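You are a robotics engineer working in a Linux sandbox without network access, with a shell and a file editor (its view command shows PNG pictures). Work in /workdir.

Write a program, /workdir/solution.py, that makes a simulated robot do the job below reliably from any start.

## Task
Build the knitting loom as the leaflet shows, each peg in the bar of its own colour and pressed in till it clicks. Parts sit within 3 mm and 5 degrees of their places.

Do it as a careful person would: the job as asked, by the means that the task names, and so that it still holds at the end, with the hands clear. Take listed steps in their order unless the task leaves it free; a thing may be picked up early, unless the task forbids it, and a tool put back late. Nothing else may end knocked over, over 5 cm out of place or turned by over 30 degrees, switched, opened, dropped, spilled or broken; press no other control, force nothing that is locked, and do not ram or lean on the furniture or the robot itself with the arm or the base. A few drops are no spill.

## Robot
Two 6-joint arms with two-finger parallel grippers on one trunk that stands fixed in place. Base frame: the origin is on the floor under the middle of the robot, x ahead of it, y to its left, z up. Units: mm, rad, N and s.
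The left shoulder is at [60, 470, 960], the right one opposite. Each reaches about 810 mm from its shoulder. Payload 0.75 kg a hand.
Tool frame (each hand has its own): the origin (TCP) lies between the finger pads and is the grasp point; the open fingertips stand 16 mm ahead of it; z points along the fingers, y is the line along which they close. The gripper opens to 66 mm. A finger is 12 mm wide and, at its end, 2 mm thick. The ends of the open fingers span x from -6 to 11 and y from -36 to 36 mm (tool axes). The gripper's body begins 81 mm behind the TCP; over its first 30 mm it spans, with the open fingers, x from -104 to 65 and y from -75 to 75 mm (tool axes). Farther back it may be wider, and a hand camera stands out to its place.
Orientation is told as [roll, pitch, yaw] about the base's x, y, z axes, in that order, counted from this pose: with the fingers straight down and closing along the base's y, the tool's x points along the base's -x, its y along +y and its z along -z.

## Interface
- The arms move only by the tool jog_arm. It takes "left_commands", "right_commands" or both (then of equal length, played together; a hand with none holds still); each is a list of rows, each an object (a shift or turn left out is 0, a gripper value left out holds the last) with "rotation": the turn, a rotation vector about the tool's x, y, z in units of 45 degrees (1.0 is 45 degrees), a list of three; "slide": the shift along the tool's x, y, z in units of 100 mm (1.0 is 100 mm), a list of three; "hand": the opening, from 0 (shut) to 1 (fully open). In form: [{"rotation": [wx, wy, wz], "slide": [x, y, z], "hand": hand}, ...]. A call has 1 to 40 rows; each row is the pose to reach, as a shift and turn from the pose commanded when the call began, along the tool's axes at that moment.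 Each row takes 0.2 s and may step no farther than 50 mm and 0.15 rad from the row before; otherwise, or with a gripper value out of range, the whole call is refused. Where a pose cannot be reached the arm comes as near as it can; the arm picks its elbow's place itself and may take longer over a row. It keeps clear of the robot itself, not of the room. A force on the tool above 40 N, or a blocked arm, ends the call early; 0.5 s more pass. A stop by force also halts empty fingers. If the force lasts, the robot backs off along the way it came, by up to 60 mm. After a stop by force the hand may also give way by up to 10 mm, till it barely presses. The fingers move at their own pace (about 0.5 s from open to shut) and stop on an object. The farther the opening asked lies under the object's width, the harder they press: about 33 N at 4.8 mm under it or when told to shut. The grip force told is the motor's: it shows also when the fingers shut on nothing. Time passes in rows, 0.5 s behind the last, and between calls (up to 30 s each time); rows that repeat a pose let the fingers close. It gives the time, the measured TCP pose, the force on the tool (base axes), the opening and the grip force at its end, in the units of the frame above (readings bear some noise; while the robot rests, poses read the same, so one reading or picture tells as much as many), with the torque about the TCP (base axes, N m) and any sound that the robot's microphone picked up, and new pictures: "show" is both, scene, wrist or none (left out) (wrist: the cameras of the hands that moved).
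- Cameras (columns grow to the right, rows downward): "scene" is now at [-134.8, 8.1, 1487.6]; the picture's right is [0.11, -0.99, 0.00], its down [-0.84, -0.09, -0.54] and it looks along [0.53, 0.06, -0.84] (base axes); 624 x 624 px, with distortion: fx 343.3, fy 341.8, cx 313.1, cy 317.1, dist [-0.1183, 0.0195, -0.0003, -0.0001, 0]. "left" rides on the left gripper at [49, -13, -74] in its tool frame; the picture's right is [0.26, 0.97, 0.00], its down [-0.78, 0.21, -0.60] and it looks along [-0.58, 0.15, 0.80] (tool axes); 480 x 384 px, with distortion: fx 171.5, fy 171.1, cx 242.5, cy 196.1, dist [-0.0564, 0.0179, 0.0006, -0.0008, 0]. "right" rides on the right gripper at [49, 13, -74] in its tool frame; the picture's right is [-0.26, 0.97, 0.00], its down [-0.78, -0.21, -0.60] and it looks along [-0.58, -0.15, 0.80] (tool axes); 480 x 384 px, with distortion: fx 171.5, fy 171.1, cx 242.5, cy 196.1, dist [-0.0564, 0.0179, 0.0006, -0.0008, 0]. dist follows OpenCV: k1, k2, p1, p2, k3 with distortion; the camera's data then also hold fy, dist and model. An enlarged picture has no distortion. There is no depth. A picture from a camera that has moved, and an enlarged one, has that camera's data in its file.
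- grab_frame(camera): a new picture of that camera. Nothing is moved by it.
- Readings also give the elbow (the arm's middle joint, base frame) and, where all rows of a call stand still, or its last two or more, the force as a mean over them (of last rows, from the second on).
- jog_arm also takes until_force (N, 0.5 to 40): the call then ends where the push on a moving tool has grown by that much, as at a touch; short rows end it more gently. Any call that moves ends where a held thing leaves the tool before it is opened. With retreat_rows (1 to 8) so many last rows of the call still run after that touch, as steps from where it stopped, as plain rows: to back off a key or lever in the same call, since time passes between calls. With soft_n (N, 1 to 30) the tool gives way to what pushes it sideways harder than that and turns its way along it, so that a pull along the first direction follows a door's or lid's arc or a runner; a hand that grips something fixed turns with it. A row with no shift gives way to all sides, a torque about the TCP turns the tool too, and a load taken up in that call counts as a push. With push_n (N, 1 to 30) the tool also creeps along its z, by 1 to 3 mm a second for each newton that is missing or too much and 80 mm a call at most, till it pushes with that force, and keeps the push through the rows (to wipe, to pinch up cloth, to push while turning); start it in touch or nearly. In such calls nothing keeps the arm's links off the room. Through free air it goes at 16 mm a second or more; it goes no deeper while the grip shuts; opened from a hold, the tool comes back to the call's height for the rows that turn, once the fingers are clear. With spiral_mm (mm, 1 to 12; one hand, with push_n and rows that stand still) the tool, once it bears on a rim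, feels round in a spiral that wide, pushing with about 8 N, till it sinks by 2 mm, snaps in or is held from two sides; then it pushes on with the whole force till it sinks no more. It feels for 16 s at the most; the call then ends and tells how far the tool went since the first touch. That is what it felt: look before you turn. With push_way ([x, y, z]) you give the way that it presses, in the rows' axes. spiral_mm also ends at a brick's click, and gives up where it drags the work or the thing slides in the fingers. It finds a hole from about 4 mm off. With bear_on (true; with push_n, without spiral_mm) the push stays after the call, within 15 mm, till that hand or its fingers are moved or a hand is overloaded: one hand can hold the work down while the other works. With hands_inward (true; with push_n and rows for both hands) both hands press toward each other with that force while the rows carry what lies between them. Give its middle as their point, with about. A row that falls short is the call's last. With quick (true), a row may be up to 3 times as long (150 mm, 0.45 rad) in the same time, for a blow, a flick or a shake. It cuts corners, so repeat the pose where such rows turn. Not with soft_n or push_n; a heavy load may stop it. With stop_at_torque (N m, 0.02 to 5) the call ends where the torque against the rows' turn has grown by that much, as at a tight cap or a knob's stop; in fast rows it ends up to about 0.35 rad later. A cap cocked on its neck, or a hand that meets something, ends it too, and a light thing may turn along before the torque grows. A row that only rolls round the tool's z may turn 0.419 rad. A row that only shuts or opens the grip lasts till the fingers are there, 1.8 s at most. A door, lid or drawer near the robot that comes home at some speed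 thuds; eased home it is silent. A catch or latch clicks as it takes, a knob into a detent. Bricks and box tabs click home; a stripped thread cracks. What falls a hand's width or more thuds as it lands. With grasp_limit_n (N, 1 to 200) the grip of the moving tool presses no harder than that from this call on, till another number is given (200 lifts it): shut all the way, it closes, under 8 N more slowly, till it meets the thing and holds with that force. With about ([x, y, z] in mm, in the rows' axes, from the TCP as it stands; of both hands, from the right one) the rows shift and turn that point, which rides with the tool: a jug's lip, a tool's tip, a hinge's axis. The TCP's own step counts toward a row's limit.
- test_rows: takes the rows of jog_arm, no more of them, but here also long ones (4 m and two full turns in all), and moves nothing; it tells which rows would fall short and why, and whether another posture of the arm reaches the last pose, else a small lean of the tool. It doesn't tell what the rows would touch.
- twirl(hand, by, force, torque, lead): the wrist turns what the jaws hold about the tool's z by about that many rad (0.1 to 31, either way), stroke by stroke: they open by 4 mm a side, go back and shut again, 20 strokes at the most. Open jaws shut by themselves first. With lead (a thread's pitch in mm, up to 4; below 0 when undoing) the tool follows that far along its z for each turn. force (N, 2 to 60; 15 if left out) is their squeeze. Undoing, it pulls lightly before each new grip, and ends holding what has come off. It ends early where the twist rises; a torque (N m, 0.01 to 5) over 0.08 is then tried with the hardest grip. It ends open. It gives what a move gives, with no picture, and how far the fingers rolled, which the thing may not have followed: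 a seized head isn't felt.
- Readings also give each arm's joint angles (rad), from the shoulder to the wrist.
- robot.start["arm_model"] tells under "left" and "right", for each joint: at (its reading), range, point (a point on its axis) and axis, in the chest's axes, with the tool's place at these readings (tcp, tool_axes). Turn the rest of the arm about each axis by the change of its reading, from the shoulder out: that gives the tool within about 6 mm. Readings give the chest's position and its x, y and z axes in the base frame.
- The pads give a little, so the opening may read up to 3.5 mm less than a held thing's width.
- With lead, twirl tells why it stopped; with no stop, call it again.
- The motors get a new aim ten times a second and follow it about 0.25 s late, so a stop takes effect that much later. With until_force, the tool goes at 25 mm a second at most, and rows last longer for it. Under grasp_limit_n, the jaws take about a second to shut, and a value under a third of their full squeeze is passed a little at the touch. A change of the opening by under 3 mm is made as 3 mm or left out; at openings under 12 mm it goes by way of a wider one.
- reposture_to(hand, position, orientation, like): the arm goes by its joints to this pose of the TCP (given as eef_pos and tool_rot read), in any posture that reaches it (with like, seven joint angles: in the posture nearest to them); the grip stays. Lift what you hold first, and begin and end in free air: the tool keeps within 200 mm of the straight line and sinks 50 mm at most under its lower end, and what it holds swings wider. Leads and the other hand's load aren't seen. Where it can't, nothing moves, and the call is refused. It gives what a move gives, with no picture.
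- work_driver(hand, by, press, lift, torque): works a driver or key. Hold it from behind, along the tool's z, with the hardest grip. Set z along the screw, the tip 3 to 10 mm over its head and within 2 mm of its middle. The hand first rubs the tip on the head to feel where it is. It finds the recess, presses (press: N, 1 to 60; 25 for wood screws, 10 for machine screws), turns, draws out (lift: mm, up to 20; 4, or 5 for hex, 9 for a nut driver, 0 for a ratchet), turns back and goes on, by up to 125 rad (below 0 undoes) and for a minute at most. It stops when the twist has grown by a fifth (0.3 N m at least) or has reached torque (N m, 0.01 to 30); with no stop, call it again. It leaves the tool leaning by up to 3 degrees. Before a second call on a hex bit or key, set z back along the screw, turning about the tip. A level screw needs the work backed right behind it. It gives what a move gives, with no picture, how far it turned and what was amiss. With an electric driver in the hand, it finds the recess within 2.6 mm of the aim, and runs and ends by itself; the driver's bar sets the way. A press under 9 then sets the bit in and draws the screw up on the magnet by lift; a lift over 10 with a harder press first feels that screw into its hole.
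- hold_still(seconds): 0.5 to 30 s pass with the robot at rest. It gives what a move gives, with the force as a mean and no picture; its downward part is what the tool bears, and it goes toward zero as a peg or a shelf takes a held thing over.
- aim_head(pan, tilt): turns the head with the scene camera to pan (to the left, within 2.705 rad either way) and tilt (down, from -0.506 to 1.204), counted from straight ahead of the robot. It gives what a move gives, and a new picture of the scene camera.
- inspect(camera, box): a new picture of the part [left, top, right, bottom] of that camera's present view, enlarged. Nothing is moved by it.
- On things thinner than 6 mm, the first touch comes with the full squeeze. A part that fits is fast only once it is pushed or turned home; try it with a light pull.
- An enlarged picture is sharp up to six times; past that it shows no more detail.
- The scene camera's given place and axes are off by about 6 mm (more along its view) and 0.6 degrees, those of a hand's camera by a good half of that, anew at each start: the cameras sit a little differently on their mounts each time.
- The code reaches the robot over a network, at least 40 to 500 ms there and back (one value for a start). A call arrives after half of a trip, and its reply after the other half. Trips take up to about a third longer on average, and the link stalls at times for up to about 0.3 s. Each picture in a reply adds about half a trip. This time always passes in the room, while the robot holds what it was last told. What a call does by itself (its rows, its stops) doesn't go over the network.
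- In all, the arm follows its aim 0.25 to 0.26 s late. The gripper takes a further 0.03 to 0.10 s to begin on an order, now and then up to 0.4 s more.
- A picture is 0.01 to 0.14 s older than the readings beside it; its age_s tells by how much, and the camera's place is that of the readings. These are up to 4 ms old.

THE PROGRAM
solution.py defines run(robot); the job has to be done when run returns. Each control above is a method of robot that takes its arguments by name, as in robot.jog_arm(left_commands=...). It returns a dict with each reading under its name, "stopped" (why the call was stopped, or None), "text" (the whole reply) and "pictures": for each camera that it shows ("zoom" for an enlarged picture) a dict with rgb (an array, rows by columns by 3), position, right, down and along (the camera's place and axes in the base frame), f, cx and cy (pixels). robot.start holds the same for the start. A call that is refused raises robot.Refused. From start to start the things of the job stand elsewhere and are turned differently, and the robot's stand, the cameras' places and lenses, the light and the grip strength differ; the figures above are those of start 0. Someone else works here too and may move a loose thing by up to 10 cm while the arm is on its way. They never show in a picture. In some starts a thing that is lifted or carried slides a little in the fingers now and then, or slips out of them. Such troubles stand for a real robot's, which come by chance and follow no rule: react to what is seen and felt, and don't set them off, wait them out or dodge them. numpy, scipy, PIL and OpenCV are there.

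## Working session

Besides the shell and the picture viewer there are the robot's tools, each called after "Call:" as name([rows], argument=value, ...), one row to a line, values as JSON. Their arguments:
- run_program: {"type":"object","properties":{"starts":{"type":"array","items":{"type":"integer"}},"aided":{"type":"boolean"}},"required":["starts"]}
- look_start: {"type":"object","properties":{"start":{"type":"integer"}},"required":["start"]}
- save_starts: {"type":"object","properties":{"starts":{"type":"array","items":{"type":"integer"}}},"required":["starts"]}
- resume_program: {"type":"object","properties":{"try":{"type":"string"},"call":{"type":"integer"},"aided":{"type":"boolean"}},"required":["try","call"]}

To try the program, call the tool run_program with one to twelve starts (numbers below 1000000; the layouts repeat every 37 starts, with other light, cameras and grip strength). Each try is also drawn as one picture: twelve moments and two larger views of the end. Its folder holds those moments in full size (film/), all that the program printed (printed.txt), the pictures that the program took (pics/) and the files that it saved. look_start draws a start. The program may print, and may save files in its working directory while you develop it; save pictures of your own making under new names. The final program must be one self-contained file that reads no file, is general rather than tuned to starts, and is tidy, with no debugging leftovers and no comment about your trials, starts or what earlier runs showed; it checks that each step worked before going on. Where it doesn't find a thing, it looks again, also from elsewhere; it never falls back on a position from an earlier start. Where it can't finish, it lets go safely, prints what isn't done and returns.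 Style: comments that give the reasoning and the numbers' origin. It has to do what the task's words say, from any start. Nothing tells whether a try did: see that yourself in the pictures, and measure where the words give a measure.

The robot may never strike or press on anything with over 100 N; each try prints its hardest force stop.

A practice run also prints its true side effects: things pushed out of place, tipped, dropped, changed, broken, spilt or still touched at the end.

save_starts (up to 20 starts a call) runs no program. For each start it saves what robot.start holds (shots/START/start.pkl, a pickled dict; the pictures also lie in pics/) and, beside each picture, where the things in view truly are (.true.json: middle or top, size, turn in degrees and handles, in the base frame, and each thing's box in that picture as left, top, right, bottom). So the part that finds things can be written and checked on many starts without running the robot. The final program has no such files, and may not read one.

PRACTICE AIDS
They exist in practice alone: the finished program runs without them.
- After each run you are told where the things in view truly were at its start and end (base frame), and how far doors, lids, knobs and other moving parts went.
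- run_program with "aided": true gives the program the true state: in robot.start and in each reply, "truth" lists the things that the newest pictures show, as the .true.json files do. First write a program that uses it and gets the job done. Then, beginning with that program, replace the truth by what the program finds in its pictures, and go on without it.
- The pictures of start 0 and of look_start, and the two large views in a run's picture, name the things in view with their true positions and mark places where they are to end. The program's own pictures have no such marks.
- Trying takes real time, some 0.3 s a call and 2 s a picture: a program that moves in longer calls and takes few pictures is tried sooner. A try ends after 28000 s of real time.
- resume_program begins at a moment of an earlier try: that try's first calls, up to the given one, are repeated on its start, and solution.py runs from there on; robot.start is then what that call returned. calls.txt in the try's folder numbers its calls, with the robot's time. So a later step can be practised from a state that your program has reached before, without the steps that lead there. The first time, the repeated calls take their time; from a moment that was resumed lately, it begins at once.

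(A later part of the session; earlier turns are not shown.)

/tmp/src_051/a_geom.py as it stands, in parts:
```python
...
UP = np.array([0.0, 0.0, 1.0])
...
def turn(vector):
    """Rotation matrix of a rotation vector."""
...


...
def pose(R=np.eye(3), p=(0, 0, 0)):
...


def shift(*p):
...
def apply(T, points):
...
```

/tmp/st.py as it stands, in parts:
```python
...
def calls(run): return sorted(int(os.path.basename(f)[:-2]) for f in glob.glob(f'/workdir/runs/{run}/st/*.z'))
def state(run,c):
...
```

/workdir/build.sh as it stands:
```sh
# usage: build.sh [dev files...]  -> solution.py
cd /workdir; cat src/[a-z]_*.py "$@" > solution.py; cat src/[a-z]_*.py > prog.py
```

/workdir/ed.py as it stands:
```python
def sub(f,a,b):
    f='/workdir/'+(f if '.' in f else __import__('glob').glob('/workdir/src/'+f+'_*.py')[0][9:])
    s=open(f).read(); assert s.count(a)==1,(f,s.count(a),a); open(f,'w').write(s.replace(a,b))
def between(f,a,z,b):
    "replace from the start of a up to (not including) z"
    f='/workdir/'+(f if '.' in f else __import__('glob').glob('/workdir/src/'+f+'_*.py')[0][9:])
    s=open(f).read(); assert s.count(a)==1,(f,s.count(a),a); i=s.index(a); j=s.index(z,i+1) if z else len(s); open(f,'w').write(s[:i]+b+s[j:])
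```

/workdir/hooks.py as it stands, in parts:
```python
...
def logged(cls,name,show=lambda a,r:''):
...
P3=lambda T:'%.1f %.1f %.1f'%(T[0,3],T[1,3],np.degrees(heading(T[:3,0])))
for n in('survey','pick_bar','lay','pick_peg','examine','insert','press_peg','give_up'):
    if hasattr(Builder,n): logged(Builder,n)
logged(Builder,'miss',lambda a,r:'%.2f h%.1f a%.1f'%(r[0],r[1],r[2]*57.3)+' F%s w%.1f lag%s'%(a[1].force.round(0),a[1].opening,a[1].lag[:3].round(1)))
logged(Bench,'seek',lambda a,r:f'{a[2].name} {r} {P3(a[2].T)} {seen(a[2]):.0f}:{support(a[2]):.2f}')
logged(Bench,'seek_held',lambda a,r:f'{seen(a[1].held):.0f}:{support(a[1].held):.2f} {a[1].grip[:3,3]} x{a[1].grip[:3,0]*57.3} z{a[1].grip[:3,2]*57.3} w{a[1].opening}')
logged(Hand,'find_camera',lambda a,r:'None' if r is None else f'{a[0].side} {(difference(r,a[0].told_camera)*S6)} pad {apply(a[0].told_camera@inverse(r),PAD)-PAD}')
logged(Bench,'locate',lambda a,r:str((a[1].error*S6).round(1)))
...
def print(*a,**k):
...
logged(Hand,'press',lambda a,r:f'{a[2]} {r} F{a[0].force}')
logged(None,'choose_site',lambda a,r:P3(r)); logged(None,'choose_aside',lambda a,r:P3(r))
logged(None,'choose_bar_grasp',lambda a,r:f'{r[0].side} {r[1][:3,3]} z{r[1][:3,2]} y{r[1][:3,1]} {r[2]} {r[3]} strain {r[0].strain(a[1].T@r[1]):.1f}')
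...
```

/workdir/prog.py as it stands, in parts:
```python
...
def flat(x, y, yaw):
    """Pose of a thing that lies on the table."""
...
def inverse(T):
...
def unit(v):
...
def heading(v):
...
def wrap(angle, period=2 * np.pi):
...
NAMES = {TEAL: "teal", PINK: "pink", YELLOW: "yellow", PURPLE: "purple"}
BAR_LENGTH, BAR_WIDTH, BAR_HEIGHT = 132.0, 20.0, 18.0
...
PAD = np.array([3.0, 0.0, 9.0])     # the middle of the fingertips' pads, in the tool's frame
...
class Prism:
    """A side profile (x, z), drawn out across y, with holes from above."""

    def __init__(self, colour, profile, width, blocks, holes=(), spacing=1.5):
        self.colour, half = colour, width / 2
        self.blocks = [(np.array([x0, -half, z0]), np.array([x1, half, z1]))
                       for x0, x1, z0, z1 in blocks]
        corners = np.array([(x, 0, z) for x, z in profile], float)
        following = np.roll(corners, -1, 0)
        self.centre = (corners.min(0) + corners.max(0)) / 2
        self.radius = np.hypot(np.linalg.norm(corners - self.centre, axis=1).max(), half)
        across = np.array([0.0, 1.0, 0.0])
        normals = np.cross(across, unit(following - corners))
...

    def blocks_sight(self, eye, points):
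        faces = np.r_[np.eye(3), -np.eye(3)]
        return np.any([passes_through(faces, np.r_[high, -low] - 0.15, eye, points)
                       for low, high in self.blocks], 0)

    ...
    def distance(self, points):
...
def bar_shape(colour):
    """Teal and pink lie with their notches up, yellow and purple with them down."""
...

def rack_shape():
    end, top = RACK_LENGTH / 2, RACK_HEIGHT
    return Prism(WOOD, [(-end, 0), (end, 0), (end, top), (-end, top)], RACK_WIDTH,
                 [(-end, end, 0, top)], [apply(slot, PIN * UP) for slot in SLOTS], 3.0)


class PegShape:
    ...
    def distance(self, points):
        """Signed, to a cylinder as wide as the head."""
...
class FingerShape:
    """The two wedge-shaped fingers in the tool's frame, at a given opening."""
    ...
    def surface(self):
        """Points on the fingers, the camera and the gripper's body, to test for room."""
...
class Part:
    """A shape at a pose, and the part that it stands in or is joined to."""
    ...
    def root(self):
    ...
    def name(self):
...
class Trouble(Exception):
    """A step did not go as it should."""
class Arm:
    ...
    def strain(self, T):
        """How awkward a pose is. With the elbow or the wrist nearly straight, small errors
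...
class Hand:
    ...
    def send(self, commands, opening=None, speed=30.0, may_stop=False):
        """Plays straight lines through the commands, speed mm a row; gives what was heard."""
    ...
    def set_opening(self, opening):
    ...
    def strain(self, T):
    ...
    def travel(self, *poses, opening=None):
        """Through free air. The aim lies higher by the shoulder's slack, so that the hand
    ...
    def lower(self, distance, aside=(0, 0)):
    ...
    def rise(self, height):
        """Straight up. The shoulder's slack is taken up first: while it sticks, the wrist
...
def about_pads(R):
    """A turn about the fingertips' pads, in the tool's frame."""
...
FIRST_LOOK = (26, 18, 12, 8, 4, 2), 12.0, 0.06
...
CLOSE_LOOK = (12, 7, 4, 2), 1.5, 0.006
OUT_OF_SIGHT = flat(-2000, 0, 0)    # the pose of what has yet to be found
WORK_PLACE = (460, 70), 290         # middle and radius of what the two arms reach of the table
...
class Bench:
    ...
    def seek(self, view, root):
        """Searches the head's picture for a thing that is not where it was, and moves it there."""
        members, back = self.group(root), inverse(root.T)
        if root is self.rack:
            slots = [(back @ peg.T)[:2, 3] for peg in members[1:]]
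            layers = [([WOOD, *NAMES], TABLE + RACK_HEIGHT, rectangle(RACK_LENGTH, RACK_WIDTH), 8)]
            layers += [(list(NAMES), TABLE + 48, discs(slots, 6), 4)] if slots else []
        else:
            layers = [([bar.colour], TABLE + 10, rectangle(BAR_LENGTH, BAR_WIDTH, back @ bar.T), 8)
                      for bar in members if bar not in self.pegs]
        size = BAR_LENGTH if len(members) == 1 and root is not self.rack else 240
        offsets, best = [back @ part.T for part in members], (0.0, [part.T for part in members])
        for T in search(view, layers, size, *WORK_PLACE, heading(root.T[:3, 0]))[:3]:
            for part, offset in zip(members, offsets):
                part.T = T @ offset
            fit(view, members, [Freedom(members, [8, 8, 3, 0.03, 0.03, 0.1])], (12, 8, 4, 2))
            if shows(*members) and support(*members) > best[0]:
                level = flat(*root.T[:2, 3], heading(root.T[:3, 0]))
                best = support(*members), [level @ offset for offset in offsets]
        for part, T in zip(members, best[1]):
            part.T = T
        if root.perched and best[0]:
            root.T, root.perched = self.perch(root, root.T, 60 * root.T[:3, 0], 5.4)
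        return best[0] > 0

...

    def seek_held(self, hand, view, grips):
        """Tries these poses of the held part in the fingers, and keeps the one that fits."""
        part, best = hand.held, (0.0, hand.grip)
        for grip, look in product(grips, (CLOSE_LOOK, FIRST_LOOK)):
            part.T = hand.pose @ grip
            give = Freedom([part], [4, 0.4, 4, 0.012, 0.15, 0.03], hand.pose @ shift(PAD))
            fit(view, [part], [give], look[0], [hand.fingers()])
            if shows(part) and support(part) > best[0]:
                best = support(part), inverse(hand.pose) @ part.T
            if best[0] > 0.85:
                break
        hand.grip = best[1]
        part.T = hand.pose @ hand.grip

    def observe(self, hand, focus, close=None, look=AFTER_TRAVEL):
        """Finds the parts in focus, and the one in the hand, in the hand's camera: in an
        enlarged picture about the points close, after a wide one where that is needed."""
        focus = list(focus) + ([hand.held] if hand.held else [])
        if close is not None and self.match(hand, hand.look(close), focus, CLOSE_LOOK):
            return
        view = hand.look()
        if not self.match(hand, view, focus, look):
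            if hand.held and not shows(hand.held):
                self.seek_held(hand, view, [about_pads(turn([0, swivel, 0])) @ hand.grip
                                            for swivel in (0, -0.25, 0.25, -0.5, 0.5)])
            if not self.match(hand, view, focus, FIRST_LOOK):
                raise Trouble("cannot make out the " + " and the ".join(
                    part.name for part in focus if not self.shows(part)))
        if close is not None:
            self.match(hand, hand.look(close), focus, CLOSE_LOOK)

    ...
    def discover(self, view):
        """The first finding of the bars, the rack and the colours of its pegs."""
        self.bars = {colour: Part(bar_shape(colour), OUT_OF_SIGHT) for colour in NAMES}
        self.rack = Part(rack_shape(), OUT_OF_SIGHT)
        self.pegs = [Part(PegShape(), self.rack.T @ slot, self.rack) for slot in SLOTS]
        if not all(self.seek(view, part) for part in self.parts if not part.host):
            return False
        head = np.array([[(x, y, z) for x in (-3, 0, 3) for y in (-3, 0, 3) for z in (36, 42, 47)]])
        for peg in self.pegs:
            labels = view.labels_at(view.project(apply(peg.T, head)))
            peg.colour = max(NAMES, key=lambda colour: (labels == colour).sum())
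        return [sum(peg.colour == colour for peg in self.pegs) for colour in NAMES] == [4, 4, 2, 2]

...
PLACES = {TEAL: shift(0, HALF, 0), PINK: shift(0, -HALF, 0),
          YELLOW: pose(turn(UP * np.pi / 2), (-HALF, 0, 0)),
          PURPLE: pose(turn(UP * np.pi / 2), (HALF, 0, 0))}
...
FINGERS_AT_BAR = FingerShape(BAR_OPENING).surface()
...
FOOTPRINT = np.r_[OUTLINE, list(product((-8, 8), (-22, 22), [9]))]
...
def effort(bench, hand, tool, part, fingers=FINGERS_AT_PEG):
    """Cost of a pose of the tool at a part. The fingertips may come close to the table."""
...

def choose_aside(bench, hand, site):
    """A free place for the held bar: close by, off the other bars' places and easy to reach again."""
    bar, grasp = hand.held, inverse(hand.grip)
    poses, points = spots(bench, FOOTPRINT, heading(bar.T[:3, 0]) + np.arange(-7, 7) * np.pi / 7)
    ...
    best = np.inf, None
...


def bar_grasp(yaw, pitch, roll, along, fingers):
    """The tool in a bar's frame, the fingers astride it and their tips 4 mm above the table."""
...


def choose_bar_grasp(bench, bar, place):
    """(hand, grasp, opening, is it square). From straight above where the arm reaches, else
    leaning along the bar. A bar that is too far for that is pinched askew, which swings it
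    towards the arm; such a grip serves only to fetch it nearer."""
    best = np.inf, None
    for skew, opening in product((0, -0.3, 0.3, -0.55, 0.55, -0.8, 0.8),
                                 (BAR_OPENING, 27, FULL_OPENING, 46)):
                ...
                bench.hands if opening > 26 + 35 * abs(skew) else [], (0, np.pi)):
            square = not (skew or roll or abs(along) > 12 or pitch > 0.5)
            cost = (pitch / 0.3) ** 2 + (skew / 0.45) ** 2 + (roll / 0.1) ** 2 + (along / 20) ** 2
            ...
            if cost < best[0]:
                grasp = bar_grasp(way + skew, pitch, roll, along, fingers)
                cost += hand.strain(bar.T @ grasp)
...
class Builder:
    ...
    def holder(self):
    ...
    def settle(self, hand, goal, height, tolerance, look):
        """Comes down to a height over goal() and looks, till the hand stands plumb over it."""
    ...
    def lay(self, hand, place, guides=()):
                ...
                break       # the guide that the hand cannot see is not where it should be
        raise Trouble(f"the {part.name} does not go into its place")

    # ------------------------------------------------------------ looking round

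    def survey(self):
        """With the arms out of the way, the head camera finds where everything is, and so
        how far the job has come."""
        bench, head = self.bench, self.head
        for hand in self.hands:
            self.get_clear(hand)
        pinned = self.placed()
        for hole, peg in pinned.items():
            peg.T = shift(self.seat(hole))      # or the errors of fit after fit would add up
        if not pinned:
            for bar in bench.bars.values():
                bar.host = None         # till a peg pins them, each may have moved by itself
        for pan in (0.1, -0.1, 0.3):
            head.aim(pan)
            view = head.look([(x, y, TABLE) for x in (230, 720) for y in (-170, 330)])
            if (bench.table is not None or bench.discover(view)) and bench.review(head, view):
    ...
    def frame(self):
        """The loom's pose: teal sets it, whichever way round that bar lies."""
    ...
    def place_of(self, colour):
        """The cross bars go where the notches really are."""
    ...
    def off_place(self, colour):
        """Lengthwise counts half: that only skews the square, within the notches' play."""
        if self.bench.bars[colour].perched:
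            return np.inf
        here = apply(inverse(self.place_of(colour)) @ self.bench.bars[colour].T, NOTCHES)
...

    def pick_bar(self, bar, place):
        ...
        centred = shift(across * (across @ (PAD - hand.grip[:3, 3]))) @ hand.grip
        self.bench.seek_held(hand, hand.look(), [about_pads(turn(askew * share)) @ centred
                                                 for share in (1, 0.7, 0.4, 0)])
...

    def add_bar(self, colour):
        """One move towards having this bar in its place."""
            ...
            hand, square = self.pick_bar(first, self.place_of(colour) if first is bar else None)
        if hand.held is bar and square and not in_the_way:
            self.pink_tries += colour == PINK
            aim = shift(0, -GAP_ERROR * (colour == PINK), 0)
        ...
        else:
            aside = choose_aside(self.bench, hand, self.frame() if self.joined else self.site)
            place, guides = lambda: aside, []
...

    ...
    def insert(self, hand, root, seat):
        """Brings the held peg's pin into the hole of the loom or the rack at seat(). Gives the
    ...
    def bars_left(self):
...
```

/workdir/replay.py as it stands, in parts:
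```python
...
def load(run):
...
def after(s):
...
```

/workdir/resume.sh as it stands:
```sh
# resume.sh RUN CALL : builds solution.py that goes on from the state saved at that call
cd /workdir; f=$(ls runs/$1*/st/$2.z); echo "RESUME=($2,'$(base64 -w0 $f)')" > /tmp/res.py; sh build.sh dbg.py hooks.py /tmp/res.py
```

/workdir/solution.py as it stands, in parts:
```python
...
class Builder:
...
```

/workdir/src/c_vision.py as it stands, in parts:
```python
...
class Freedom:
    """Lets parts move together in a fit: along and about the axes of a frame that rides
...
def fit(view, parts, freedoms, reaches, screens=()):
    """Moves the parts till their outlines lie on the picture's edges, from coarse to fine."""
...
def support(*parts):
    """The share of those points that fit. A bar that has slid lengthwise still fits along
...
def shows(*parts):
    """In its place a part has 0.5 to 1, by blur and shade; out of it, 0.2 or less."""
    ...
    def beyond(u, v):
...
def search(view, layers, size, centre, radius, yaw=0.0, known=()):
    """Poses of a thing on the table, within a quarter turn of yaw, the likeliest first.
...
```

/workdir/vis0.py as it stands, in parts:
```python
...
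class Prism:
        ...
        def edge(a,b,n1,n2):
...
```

```bash
cd /workdir && cp -r src /tmp/src_052 && cat src/a_geom.py | sed -n 1,60p && cat > e_tmp.py <<'E'
from ed import *
sub('b','''    """A side profile (x, z), drawn out across y, with holes from above."""

''','''    """A side profile (x, z), drawn out across y, with holes from above."""
    quarters = 0    # by how many quarter turns it has rolled over

''')
sub('b','''    def blocks_sight(self, eye, points):
        faces = np.r_[np.eye(3), -np.eye(3)]
''','''    def rolled(self, quarters, height):
        """The same, turned about its length and resting on z = 0 again, so much high."""
        R, other = turn([quarters * np.pi / 2, 0, 0]), copy(self)
        other.quarters, other.centre = quarters, UP * height / 2
        T = pose(R, other.centre - R @ self.centre)
        other.blocks = [np.sort(apply(T, np.array(block)), 0) for block in self.blocks]
        other.creases = np.c_[apply(T, self.creases[:, :3]), self.creases[:, 3:] @ np.kron(np.eye(3), R.T)]
        other.rims = np.c_[apply(T, self.rims[:, :3]), self.rims[:, 3:6] @ R.T, self.rims[:, 6:9] @ R.T,
                           self.rims[:, 9]]
        return other

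    def blocks_sight(self, eye, points):
        faces = np.r_[np.eye(3), -np.eye(3)]
''')
sub('b','''def rack_shape():''','''# A bar that is dropped may come to rest on any of its four faces.
BAR_SHAPES = {colour: [bar_shape(colour).rolled(quarters, height)
                       for quarters, height in enumerate([BAR_HEIGHT, BAR_WIDTH] * 2)] for colour in NAMES}


def rack_shape():''')
E
python3 e_tmp.py; sh build.sh dbg.py hooks.py; cat > /tmp/roll.py <<'E'
import sys; sys.path.insert(0,'/workdir')
from replay import *
for run in sys.argv[1:]:
    S=load(run); last=None; out=[]
    for n,s in enumerate(S,1):
        if not s['pic']: continue
        held=[p for p in s['parts'] if p[4] and 'bar' in p[0]]
        if held and s['opening']<21 and n-(last or -9)>1:
            v,parts,fs=after(s); part=[p for p in parts if p.isheld][0]; T=part.T; r=[]
            for sh in BAR_SHAPES[part.colour]:
                best=0
                for look in (CLOSE_LOOK,FIRST_LOOK):
                    part.shape,part.T=sh,T
                    fit(v,[part],[Freedom([part],[4,.4,4,.012,.15,.03],s['pose']@shift(PAD))],look[0],fs); best=max(best,support(part))
                r.append(best)
            out.append('%s%.0f %s'%(part.name[:2],s['opening'],' '.join('%.0f'%(100*x) for x in r)))
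        if held: last=n
    print(run,' | '.join(out[:9]))
E
python3 /tmp/roll.py 052_start423 052_start160 052_start271 052_start382 052_start309 052_start490 051_start265 051_start422 051_start335 051_start341
```

```text
"""Builds the knitting loom: four notched bars joined to a square, then twelve pegs.

The arms are soft and their readings are off by millimetres and degrees, so nothing is
done blind: the outlines of the known shapes are fitted to the hand camera's pictures,
which gives the held part and its goal in one frame, and the hand is corrected until
they agree. Lengths are in mm, angles in rad, poses are 4 x 4 matrices.
"""
from copy import copy
from itertools import product

import cv2
import numpy as np

# ---------------------------------------------------------------- geometry

TABLE = 740.0                       # height of the table top
UP = np.array([0.0, 0.0, 1.0])
FINGERS_DOWN = np.diag([-1.0, 1.0, -1.0])   # the tool's axes at roll = pitch = yaw = 0


def turn(vector):
    """Rotation matrix of a rotation vector."""
    return cv2.Rodrigues(np.asarray(vector, float))[0]


def turn_vector(R):
    """Rotation vector of a rotation matrix (exact for the smallest turns too)."""
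    sine = np.array([R[2, 1] - R[1, 2], R[0, 2] - R[2, 0], R[1, 0] - R[0, 1]]) / 2
    size, cosine = np.linalg.norm(sine), (np.trace(R[:3, :3]) - 1) / 2
    if cosine < -0.9:
        return cv2.Rodrigues(np.ascontiguousarray(R[:3, :3]))[0].ravel()
    return sine * np.arctan2(size, cosine) / max(size, 1e-12)


def pose(R=np.eye(3), p=(0, 0, 0)):
    T = np.eye(4)
    T[:3, :3], T[:3, 3] = R, p
    return T


def shift(*p):
    return pose(p=np.ravel(p))


def flat(x, y, yaw):
    """Pose of a thing that lies on the table."""
    return pose(turn(UP * yaw), (x, y, TABLE))


HALF_TURN = pose(turn(UP * np.pi))


def inverse(T):
    return np.linalg.inv(T)


def apply(T, points):
    return np.asarray(points, float) @ T[:3, :3].T + T[:3, 3]


052_start423 ye19 96 67 60 58 | te19 96 64 73 62 | pi19 95 54 66 63 | ye17 60 95 66 55 | ye17 64 94 74 56 | ye17 64 90 72 55 | ye17 63 66 67 57 | pi19 94 31 65 23 | ye17 62 95 69 56
052_start160 ye19 95 75 61 45 | te19 98 53 64 45 | pi19 98 52 65 50 | ye19 96 57 55 57 | ye19 97 56 52 59 | pu19 96 51 89 46 | pu19 96 46 59 86
052_start271 ye19 98 61 72 47 | te19 99 58 87 69 | pi19 92 57 87 54 | ye19 90 53 68 59 | pu19 97 59 78 51 | pu19 93 57 84 78
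052_start382 ye19 92 21 30 19 | te19 98 39 78 22 | pi19 96 25 71 44 | ye19 95 23 25 16 | pu19 97 65 70 62
052_start309 pi19 99 67 69 54 | te19 98 58 64 59 | ye19 98 46 61 76 | pi19 98 54 67 56 | ye19 98 67 60 76 | pu19 98 51 71 61 | pu19 96 55 58 63
052_start490 ye19 96 68 53 39 | te19 95 56 62 57 | pi19 98 51 75 53 | pi19 97 51 70 33 | ye19 96 72 60 46 | pu19 93 67 64 64 | pu19 95 96 60 68
051_start265 ye19 97 65 60 76 | pi19 98 55 64 59 | te19 99 60 65 59 | pi19 98 55 65 58 | ye19 98 49 61 76 | pu19 96 42 72 43
051_start422 te19 99 58 64 58 | ye19 98 63 59 74 | pi19 92 48 72 51 | ye19 98 63 61 73 | pu19 96 55 78 65 | pu19 96 58 60 51
051_start335 ye19 98 58 59 74 | te19 95 72 77 62 | pi19 80 68 77 62 | ye19 98 68 60 76 | pu19 98 38 69 59
051_start341 ye19 97 37 52 64 | te19 98 56 64 50 | pi19 98 47 67 48 | ye19 96 41 50 63 | pu19 98 42 75 52 | pu19 94 45 51 52
```

```bash
cd /workdir && cat > e_tmp.py <<'E'
from ed import *
between('e','''        offsets, best = [back @ part.T for part in members]''','''        if root.perched and best[0]:''','''        shapes = BAR_SHAPES[root.colour] if root.perched else [root.shape]
        offsets, best = [back @ part.T for part in members], (0.0, root.T, root.shape)
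        spots = search(view, layers, size, *WORK_PLACE, heading(root.T[:3, 0]))[:3]
        for T, root.shape in product(spots, shapes):
            for part, offset in zip(members, offsets):
                part.T = T @ offset
            fit(view, members, [Freedom(members, [8, 8, 3, 0.03, 0.03, 0.1])], (12, 8, 4, 2))
            score = shows(*members) * support(*members) - 0.1 * (root.shape is not shapes[0])
            if score > best[0]:
                best = score, flat(*root.T[:2, 3], heading(root.T[:3, 0])), root.shape
        _, T, root.shape = best
        for part, offset in zip(members, offsets):
            part.T = T @ offset
''')
between('e','''    def seek_held(self''','''    def observe(self''','''    def seek_held(self, hand, view, grips, other_shapes=()):
        """Tries these poses of the held part in the fingers, and keeps the one that fits.
        Another shape than the one it is thought to have must fit clearly better."""
        part, thought = hand.held, hand.held.shape
        best = 0.0, hand.grip, thought
        for part.shape, grip, look in product([thought, *other_shapes], grips, (CLOSE_LOOK, FIRST_LOOK)):
            part.T = hand.pose @ grip
            give = Freedom([part], [4, 0.4, 4, 0.012, 0.15, 0.03], hand.pose @ shift(PAD))
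            fit(view, [part], [give], look[0], [hand.fingers()])
            score = shows(part) * support(part) - 0.1 * (part.shape is not thought)
            if score > best[0]:
                best = score, inverse(hand.pose) @ part.T, part.shape
            if best[0] > 0.85:
                break
        _, hand.grip, part.shape = best
        part.T = hand.pose @ hand.grip

''')
sub('e','Part(bar_shape(colour), OUT_OF_SIGHT)','Part(BAR_SHAPES[colour][0], OUT_OF_SIGHT)')

between('f','def choose_aside(','def bar_grasp(','''def choose_aside(bench, hand, site, lean=np.eye(4), fingers=FINGERS_AT_BAR):
    """A free place for the held bar: close by, off the other bars' places and easy to reach
    again. Gives its cost, and the bar's pose when it is set down there leaning so."""
    bar, grasp = hand.held, lean @ inverse(hand.grip)
    poses, points = spots(bench, FOOTPRINT, heading(bar.T[:3, 0]) + np.arange(-7, 7) * np.pi / 7)
    places = [site @ place for colour, place in PLACES.items() if colour != bar.colour]
    others = [other for other in bench.bars.values() if other is not bar]
    others += [Part(bar.shape, place) for place in places]
    room = np.min([other.distance(points).min(1) for other in others], 0)
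    needed = np.vstack([apply(place, FOOTPRINT) for place in places]) - poses[:, None, :3, 3]
    in_the_way = bar.shape.distance(np.einsum("nji,nkj->nki", poses[:, :3, :3], needed)).min(1) < 14
    cost = (np.maximum(22 - room, 0) / 4) ** 2 + 100 * (in_the_way | (room < 6))
    cost += np.linalg.norm(poses[:, :3, 3] - bar.middle, axis=1) / 100
    cost += abs(wrap(heading(poses[:, :3, 0].T) - heading(bar.T[:3, 0])))
    cost += np.min([beyond(poses, one, 530, 25) for one in bench.hands], 0)
    best = np.inf, None
    for i in cost.argsort():
        tool = poses[i] @ grasp
        if cost[i] < best[0] and cost[i] + hand.strain(tool) < best[0]:
            best = min(best, (cost[i] + effort(bench, hand, tool, bar, fingers), i))
    if best[1] is None:
        raise Trouble(f"no free place for the {bar.name}")
    return best[0], poses[best[1]] @ lean


def choose_tipping(bench, hand, site):
    """The pose from which a bar that has rolled over falls onto its next face. It balances
    on its edge at 0.8 rad; at 0.85 the gripper's body still clears the table by 20 mm."""
    fingers = FingerShape(BAR_WIDTH + 4).surface()
    body = fingers[fingers[:, 2] < -60]
    padded = np.vstack([fingers] + [body * (1.1, 1.1, 1) + z * UP for z in (8, -15, -40)])
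    ways = {1: [-1], 2: [-1, 1], 3: [1]}[hand.held.shape.quarters]
    leans = [shift(0, way * 9.5, 0) @ pose(turn([way * 0.85, 0, 0])) @ shift(0, way * 9.5, 0) for way in ways]
    return min((choose_aside(bench, hand, site, lean, padded) for lean in leans), key=lambda option: option[0])


''')
sub('f','''    towards the arm; such a grip serves only to fetch it nearer."""
    best = np.inf, None
''','''    towards the arm; such a grip serves only to fetch it nearer. One that has rolled over is
    taken by its upper half, so that the lower finger clears the table when it is tipped."""
    best, rolled = (np.inf, None), bar.shape.quarters > 0
''')
sub('f','or pitch > 0.5)','or pitch > (0 if rolled else 0.5))')
sub('f','grasp = bar_grasp(way + skew, pitch, roll, along, fingers)','grasp = shift(7 * rolled * square * UP) @ bar_grasp(way + skew, pitch, roll, along, fingers)')

sub('g','''        raise Trouble(f"the {part.name} does not go into its place")
''','''        raise Trouble(f"the {part.name} does not go into its place")

    def tip_over(self, hand, place):
        """Sets the held bar down on its edge. The opened fingers draw back nearly level, which
        pulls it on over its balance; the head then has to find how it lies."""
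        goal = place @ inverse(hand.grip)
        hand.travel(*[shift(100 * UP) @ T for T in (hand.pose, goal)])
        self.settle(hand, lambda: goal, 9, 4.0, hand.look)
        for _ in range(6):
            height = hand.pose[2, 3]
            hand.lower(3)
            hand.look()
            if height - hand.pose[2, 3] < 1.5:
                break
        hand.held.T, hand.held.perched, hand.held = OUT_OF_SIGHT, True, None
        hand.set_opening(hand.opening + 5)
        hand.send([shift(8 * UP - 30 * unit(goal[:3, 2] * (1, 1, 0))) @ hand.command], speed=4.0)
        hand.rise(100)
''')
sub('g','''        if self.bench.bars[colour].perched:
''','''        if self.bench.bars[colour].perched or self.bench.bars[colour].shape.quarters:
''')
between('g','''        self.bench.seek_held(hand, hand.look(), [about_pads(turn(askew''','''    def add_bar''','''        grips, thought = [about_pads(turn(askew * share)) @ centred for share in (1, 0.7, 0.4, 0)], bar.shape
        # The opening reads 19 mm across a bar's width, and 17 if it lay on its side.
        self.bench.seek_held(hand, hand.look(), grips, BAR_SHAPES[bar.colour][int(hand.opening < 17.9)::2])
        return hand, square and bar.shape is thought

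''')
between('g','''        if hand.held is bar and square and not in_the_way:''','''            self.pink_tries += ''','''        site = self.frame() if self.joined else self.site
        if hand.held.shape.quarters:
            cost, leaning = choose_tipping(self.bench, hand, site) if square else (np.inf, None)
            if cost < 30:
                return self.tip_over(hand, leaning)
        if hand.held is bar and square and not in_the_way and not bar.shape.quarters:
''')
sub('g','choose_aside(self.bench, hand, self.frame() if self.joined else self.site)','choose_aside(self.bench, hand, site)[1]')
sub('hooks.py',"logged(None,'choose_aside',lambda a,r:P3(r))","logged(None,'choose_aside',lambda a,r:'%.1f '%r[0]+P3(r[1])+' tool %s'%(r[1]@inverse(a[1].grip))[:3,2])")
sub('hooks.py',"'survey','pick_bar','lay',","'survey','pick_bar','lay','tip_over',")
sub('hooks.py',"f'{a[2].name} {r} {P3(a[2].T)} {seen","f'{a[2].name} q{a[2].shape.quarters} {r} {P3(a[2].T)} {seen")
sub('hooks.py',"w{a[1].opening}')\nlogged(Hand,'find","w{a[1].opening} q{getattr(a[1].held.shape,\"quarters\",0)}')\nlogged(Hand,'find")
E
python3 e_tmp.py; sh build.sh dbg.py hooks.py; ls runs/052_start423/st | sort -n | head -12 | tr '\n' ' '; cat > /tmp/tip.py <<'E'
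exec(open('/tmp/st.py').read())
import time
for run in sys.argv[1:]:
  for c in calls(run)[:8]:
    b=state(run,c)
    if not b.bars_left() or b.holder(): continue
    col=b.bars_left()[0]; bar=b.bench.bars[col]; out=[]
    for q in (1,3):
        bar.shape=BAR_SHAPES[col][q]; t=time.time()
        try:
            hand,grasp,op,sq=choose_bar_grasp(b.bench,bar,b.place_of(col)); hand.held,hand.grip=bar,inverse(grasp)
            cost,T=choose_tipping(b.bench,hand,b.frame() if b.joined else b.site) if sq else (np.inf,np.eye(4)); tool=T@grasp
            out.append('%s sq%d cost %.1f at %s dir %.0f strain %.1f %.0fs'%(hand.side[0],sq,cost,T[:2,3].round(),np.degrees(wrap(heading(tool[:3,2])-heading(tool[:3,3]-hand.arm.shoulder))),hand.strain(tool),time.time()-t))
        except Trouble as e: out.append(str(e))
        for h in b.hands: h.held=None
    print(run[-3:],c,NAMES[col],bar.T[:2,3].round(),' | '.join(out))
E
timeout 500 python3 /tmp/tip.py 052_start423 052_start259 052_start490 051_start411
```

```text
16.z 41.z 64.z 88.z 104.z 132.z 154.z 176.z 192.z 220.z 228.z 260.z 423 16 teal [421. 175.] l sq0 cost inf at [0. 0.] dir 97 strain inf 0s | l sq0 cost inf at [0. 0.] dir 97 strain inf 0s
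423 41 teal [422. 175.] l sq1 cost 18.3 at [499.  12.] dir -35 strain 0.0 1s | l sq1 cost 1.2 at [404. 199.] dir 115 strain 0.5 1s
423 64 pink [448.  99.] l sq1 cost 2.0 at [480.  97.] dir -64 strain 0.0 1s | l sq1 cost 1.6 at [506. 196.] dir 83 strain 0.1 1s
423 88 yellow [301. 185.] l sq1 cost 0.7 at [338. 196.] dir 98 strain 0.0 1s | l sq1 cost 3.3 at [468.  97.] dir -63 strain 0.0 1s
423 104 yellow [285. 178.] l sq1 cost 3.9 at [468.  97.] dir -64 strain 0.0 1s | l sq1 cost 0.9 at [338. 196.] dir 97 strain 0.0 1s
259 16 teal [488. 135.] l sq1 cost 27.2 at [511. -12.] dir -33 strain 0.1 1s | l sq1 cost 1.9 at [482. 148.] dir 89 strain 0.7 1s
259 41 teal [488. 135.] l sq1 cost 19.4 at [380. 175.] dir 120 strain 12.2 1s | l sq1 cost 1.7 at [494. 148.] dir 88 strain 0.6 1s
259 64 pink [490.  57.] l sq1 cost 9.8 at [519.  60.] dir -51 strain 0.0 1s | l sq1 cost 2.3 at [479. 162.] dir 101 strain 0.9 1s
259 98 yellow [327. -68.] l sq1 cost 4.5 at [440. 175.] dir 114 strain 0.8 1s | l sq1 cost 14.5 at [511.  36.] dir -37 strain 0.0 1s
259 126 purple [639.  99.] l sq0 cost inf at [0. 0.] dir -44 strain inf 0s | l sq0 cost inf at [0. 0.] dir -44 strain inf 0s
259 152 purple [483. 125.] l sq1 cost 2.0 at [482. 148.] dir 92 strain 0.6 1s | l sq1 cost 7.4 at [457.  37.] dir -56 strain 0.0 1s
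490 14 teal [427. 174.] l sq1 cost 4.3 at [336. 205.] dir -129 strain 0.0 1s | l sq1 cost 0.8 at [401. 236.] dir 123 strain 0.2 1s
490 39 teal [427. 174.] l sq1 cost 10.1 at [334. 235.] dir 154 strain 0.4 1s | l sq1 cost 1.7 at [360. 234.] dir 102 strain 0.0 1s
490 62 pink [441.  73.] l sq1 cost 5.3 at [455. 157.] dir -72 strain 0.0 1s | l sq1 cost 1.5 at [381. 223.] dir 112 strain 0.0 1s
490 92 pink [348.  55.] l sq1 cost 14.6 at [342. 224.] dir 127 strain 8.4 1s | l sq1 cost 2.3 at [384. 233.] dir 97 strain 0.0 1s
490 152 yellow [483. 221.] l sq1 cost 0.5 at [440. 235.] dir 108 strain 0.0 1s | l sq1 cost 1.8 at [456. 157.] dir -70 strain 0.0 1s
490 182 purple [572. 171.] l sq0 cost inf at [0. 0.] dir 8 strain inf 0s | l sq0 cost inf at [0. 0.] dir 8 strain inf 0s
490 206 purple [507. 196.] l sq1 cost 1.1 at [523. 189.] dir 53 strain 0.0 1s | l sq1 cost 2.1 at [491. 157.] dir -75 strain 0.0 1s
411 14 teal [430. 258.] l sq1 cost 7.3 at [361. 272.] dir -163 strain 0.2 1s | l sq1 cost 1.7 at [388. 290.] dir 167 strain 0.8 1s
411 39 pink [406. 114.] l sq1 cost 13.5 at [370. 110.] dir -66 strain 0.0 1s | l sq1 cost 2.5 at [514. 306.] dir 89 strain 0.0 1s
411 87 yellow [312. 215.] l sq1 cost 1.2 at [367. 152.] dir 64 strain 0.0 1s | l sq1 cost 0.9 at [289. 252.] dir -124 strain 0.0 1s
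411 115 purple [623. 189.] l sq0 cost inf at [0. 0.] dir 116 strain inf 0s | l sq0 cost inf at [0. 0.] dir 116 strain inf 0s
```

```bash
cd /workdir && cat > e_tmp.py <<'E'
from ed import *
between('f','def choose_tipping(','def bar_grasp(','''def choose_tipping(bench, hand, site):
    """(cost, pose) from which a bar that has rolled over falls onto its next face. It balances
    on its edge at 0.8 rad; at 0.85 the gripper's body still clears the table by 20 mm."""
    fingers, options = FingerShape(BAR_WIDTH + 4).surface(), []
    body = fingers[fingers[:, 2] < -60] * (1.1, 1.1, 1)
    padded = np.vstack([fingers] + [body + z * UP for z in (8, -15, -40)])
    for way in (-1, 1):
        to_edge = shift(0, way * 9.5, 0)
        cost, T = choose_aside(bench, hand, site, to_edge @ pose(turn([way * 0.85, 0, 0])) @ to_edge, padded)
        # The wrong way round takes two tippings more, but the leaflet may leave no room for the other.
        options.append((cost + 8 * (hand.held.shape.quarters + way == 2), T))
    return min(options, key=lambda option: option[0])


''')
sub('g','if cost < 30:','if cost < 20:')
E
python3 e_tmp.py; sh resume.sh 052_start423 104
```

```text
(no output)
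```

```bash
cd /workdir && cat > stop.py <<'E'
# test only: ends the run once the frame stands
_st2=Builder.step
def step2(self):
    if not self.bars_left(): raise SystemError('frame done')
    return _st2(self)
Builder.step=step2
E
sed -i 's#sh build.sh dbg.py hooks.py /tmp/res.py#sh build.sh dbg.py hooks.py /tmp/res.py $3#' resume.sh; sh resume.sh 052_start423 104 stop.py; tail -7 solution.py | cut -c1-100
```

```text
RESUME=(104,'eJzsnXecFMXW94fdFREVUVARvbpEQSQtKtlplLwLLKsoSlry4CXNsIh65bqCLBJUkgEwjAgSFQOictF9nqon55x
# test only: ends the run once the frame stands
_st2=Builder.step
def step2(self):
    if not self.bars_left(): raise SystemError('frame done')
    return _st2(self)
Builder.step=step2
```

Call:
resume_program(try="052_start423", call=104, aided=true)

```text
start 423: the program ran to its end; ended at 419 s after 138 calls; force stops 0; side effects: none; picture: runs/053_start423/film.png
truly, at the start (base frame, mm): loom bar middle [429.0, 170.0, 749.0], turned 10.0 degrees; loom bar middle [454.0, 94.0, 749.0], turned -15.0 degrees; loom bar middle [333.0, 23.0, 749.0], turned 64.0 degrees; loom bar middle [610.0, 101.0, 749.0], turned 91.0 degrees; loom peg middle [384.0, -115.0, 770.0], turned 92.0 degrees; loom peg middle [492.0, -111.0, 770.0], turned 92.0 degrees; loom peg middle [347.0, -79.0, 770.0], turned 92.0 degrees; loom peg middle [455.0, -75.0, 770.0], turned 92.0 degrees; loom peg middle [419.0, -76.0, 770.0], turned 92.0 degrees; loom peg middle [527.0, -72.0, 770.0], turned 92.0 degrees; loom peg middle [456.0, -113.0, 770.0], turned 92.0 degrees; loom peg middle [528.0, -110.0, 770.0], turned 92.0 degrees; loom peg middle [383.0, -77.0, 770.0], turned 92.0 degrees; loom peg middle [420.0, -114.0, 770.0], turned 92.0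 degrees; loom peg middle [491.0, -73.0, 770.0], turned 92.0 degrees; loom peg middle [348.0, -117.0, 770.0], turned 92.0 degrees
truly, at the end (base frame, mm): loom bar middle [354.0, 81.0, 749.0], turned -9.0 degrees; loom bar middle [338.0, -7.0, 749.0], turned -9.0 degrees; loom bar middle [302.0, 44.0, 749.0], turned 80.0 degrees; loom bar middle [390.0, 29.0, 749.0], turned 80.0 degrees; loom peg middle [384.0, -115.0, 770.0], turned 92.0 degrees; loom peg middle [492.0, -111.0, 770.0], turned 92.0 degrees; loom peg middle [347.0, -79.0, 770.0], turned 92.0 degrees; loom peg middle [455.0, -75.0, 770.0], turned 92.0 degrees; loom peg middle [419.0, -76.0, 770.0], turned 92.0 degrees; loom peg middle [527.0, -72.0, 770.0], turned 92.0 degrees; loom peg middle [456.0, -113.0, 770.0], turned 92.0 degrees; loom peg middle [528.0, -110.0, 770.0], turned 92.0 degrees; loom peg middle [383.0, -77.0, 770.0], turned 92.0 degrees; loom peg middle [420.0, -114.0, 770.0], turned 92.0 degrees; loom peg middle [491.0, -73.0, 770.0], turned 92.0 degrees; loom peg middle [348.0, -117.0, 770.0], turned 92.0 degrees
Looking again: cannot make out the yellow bar.
SystemError: frame done
```

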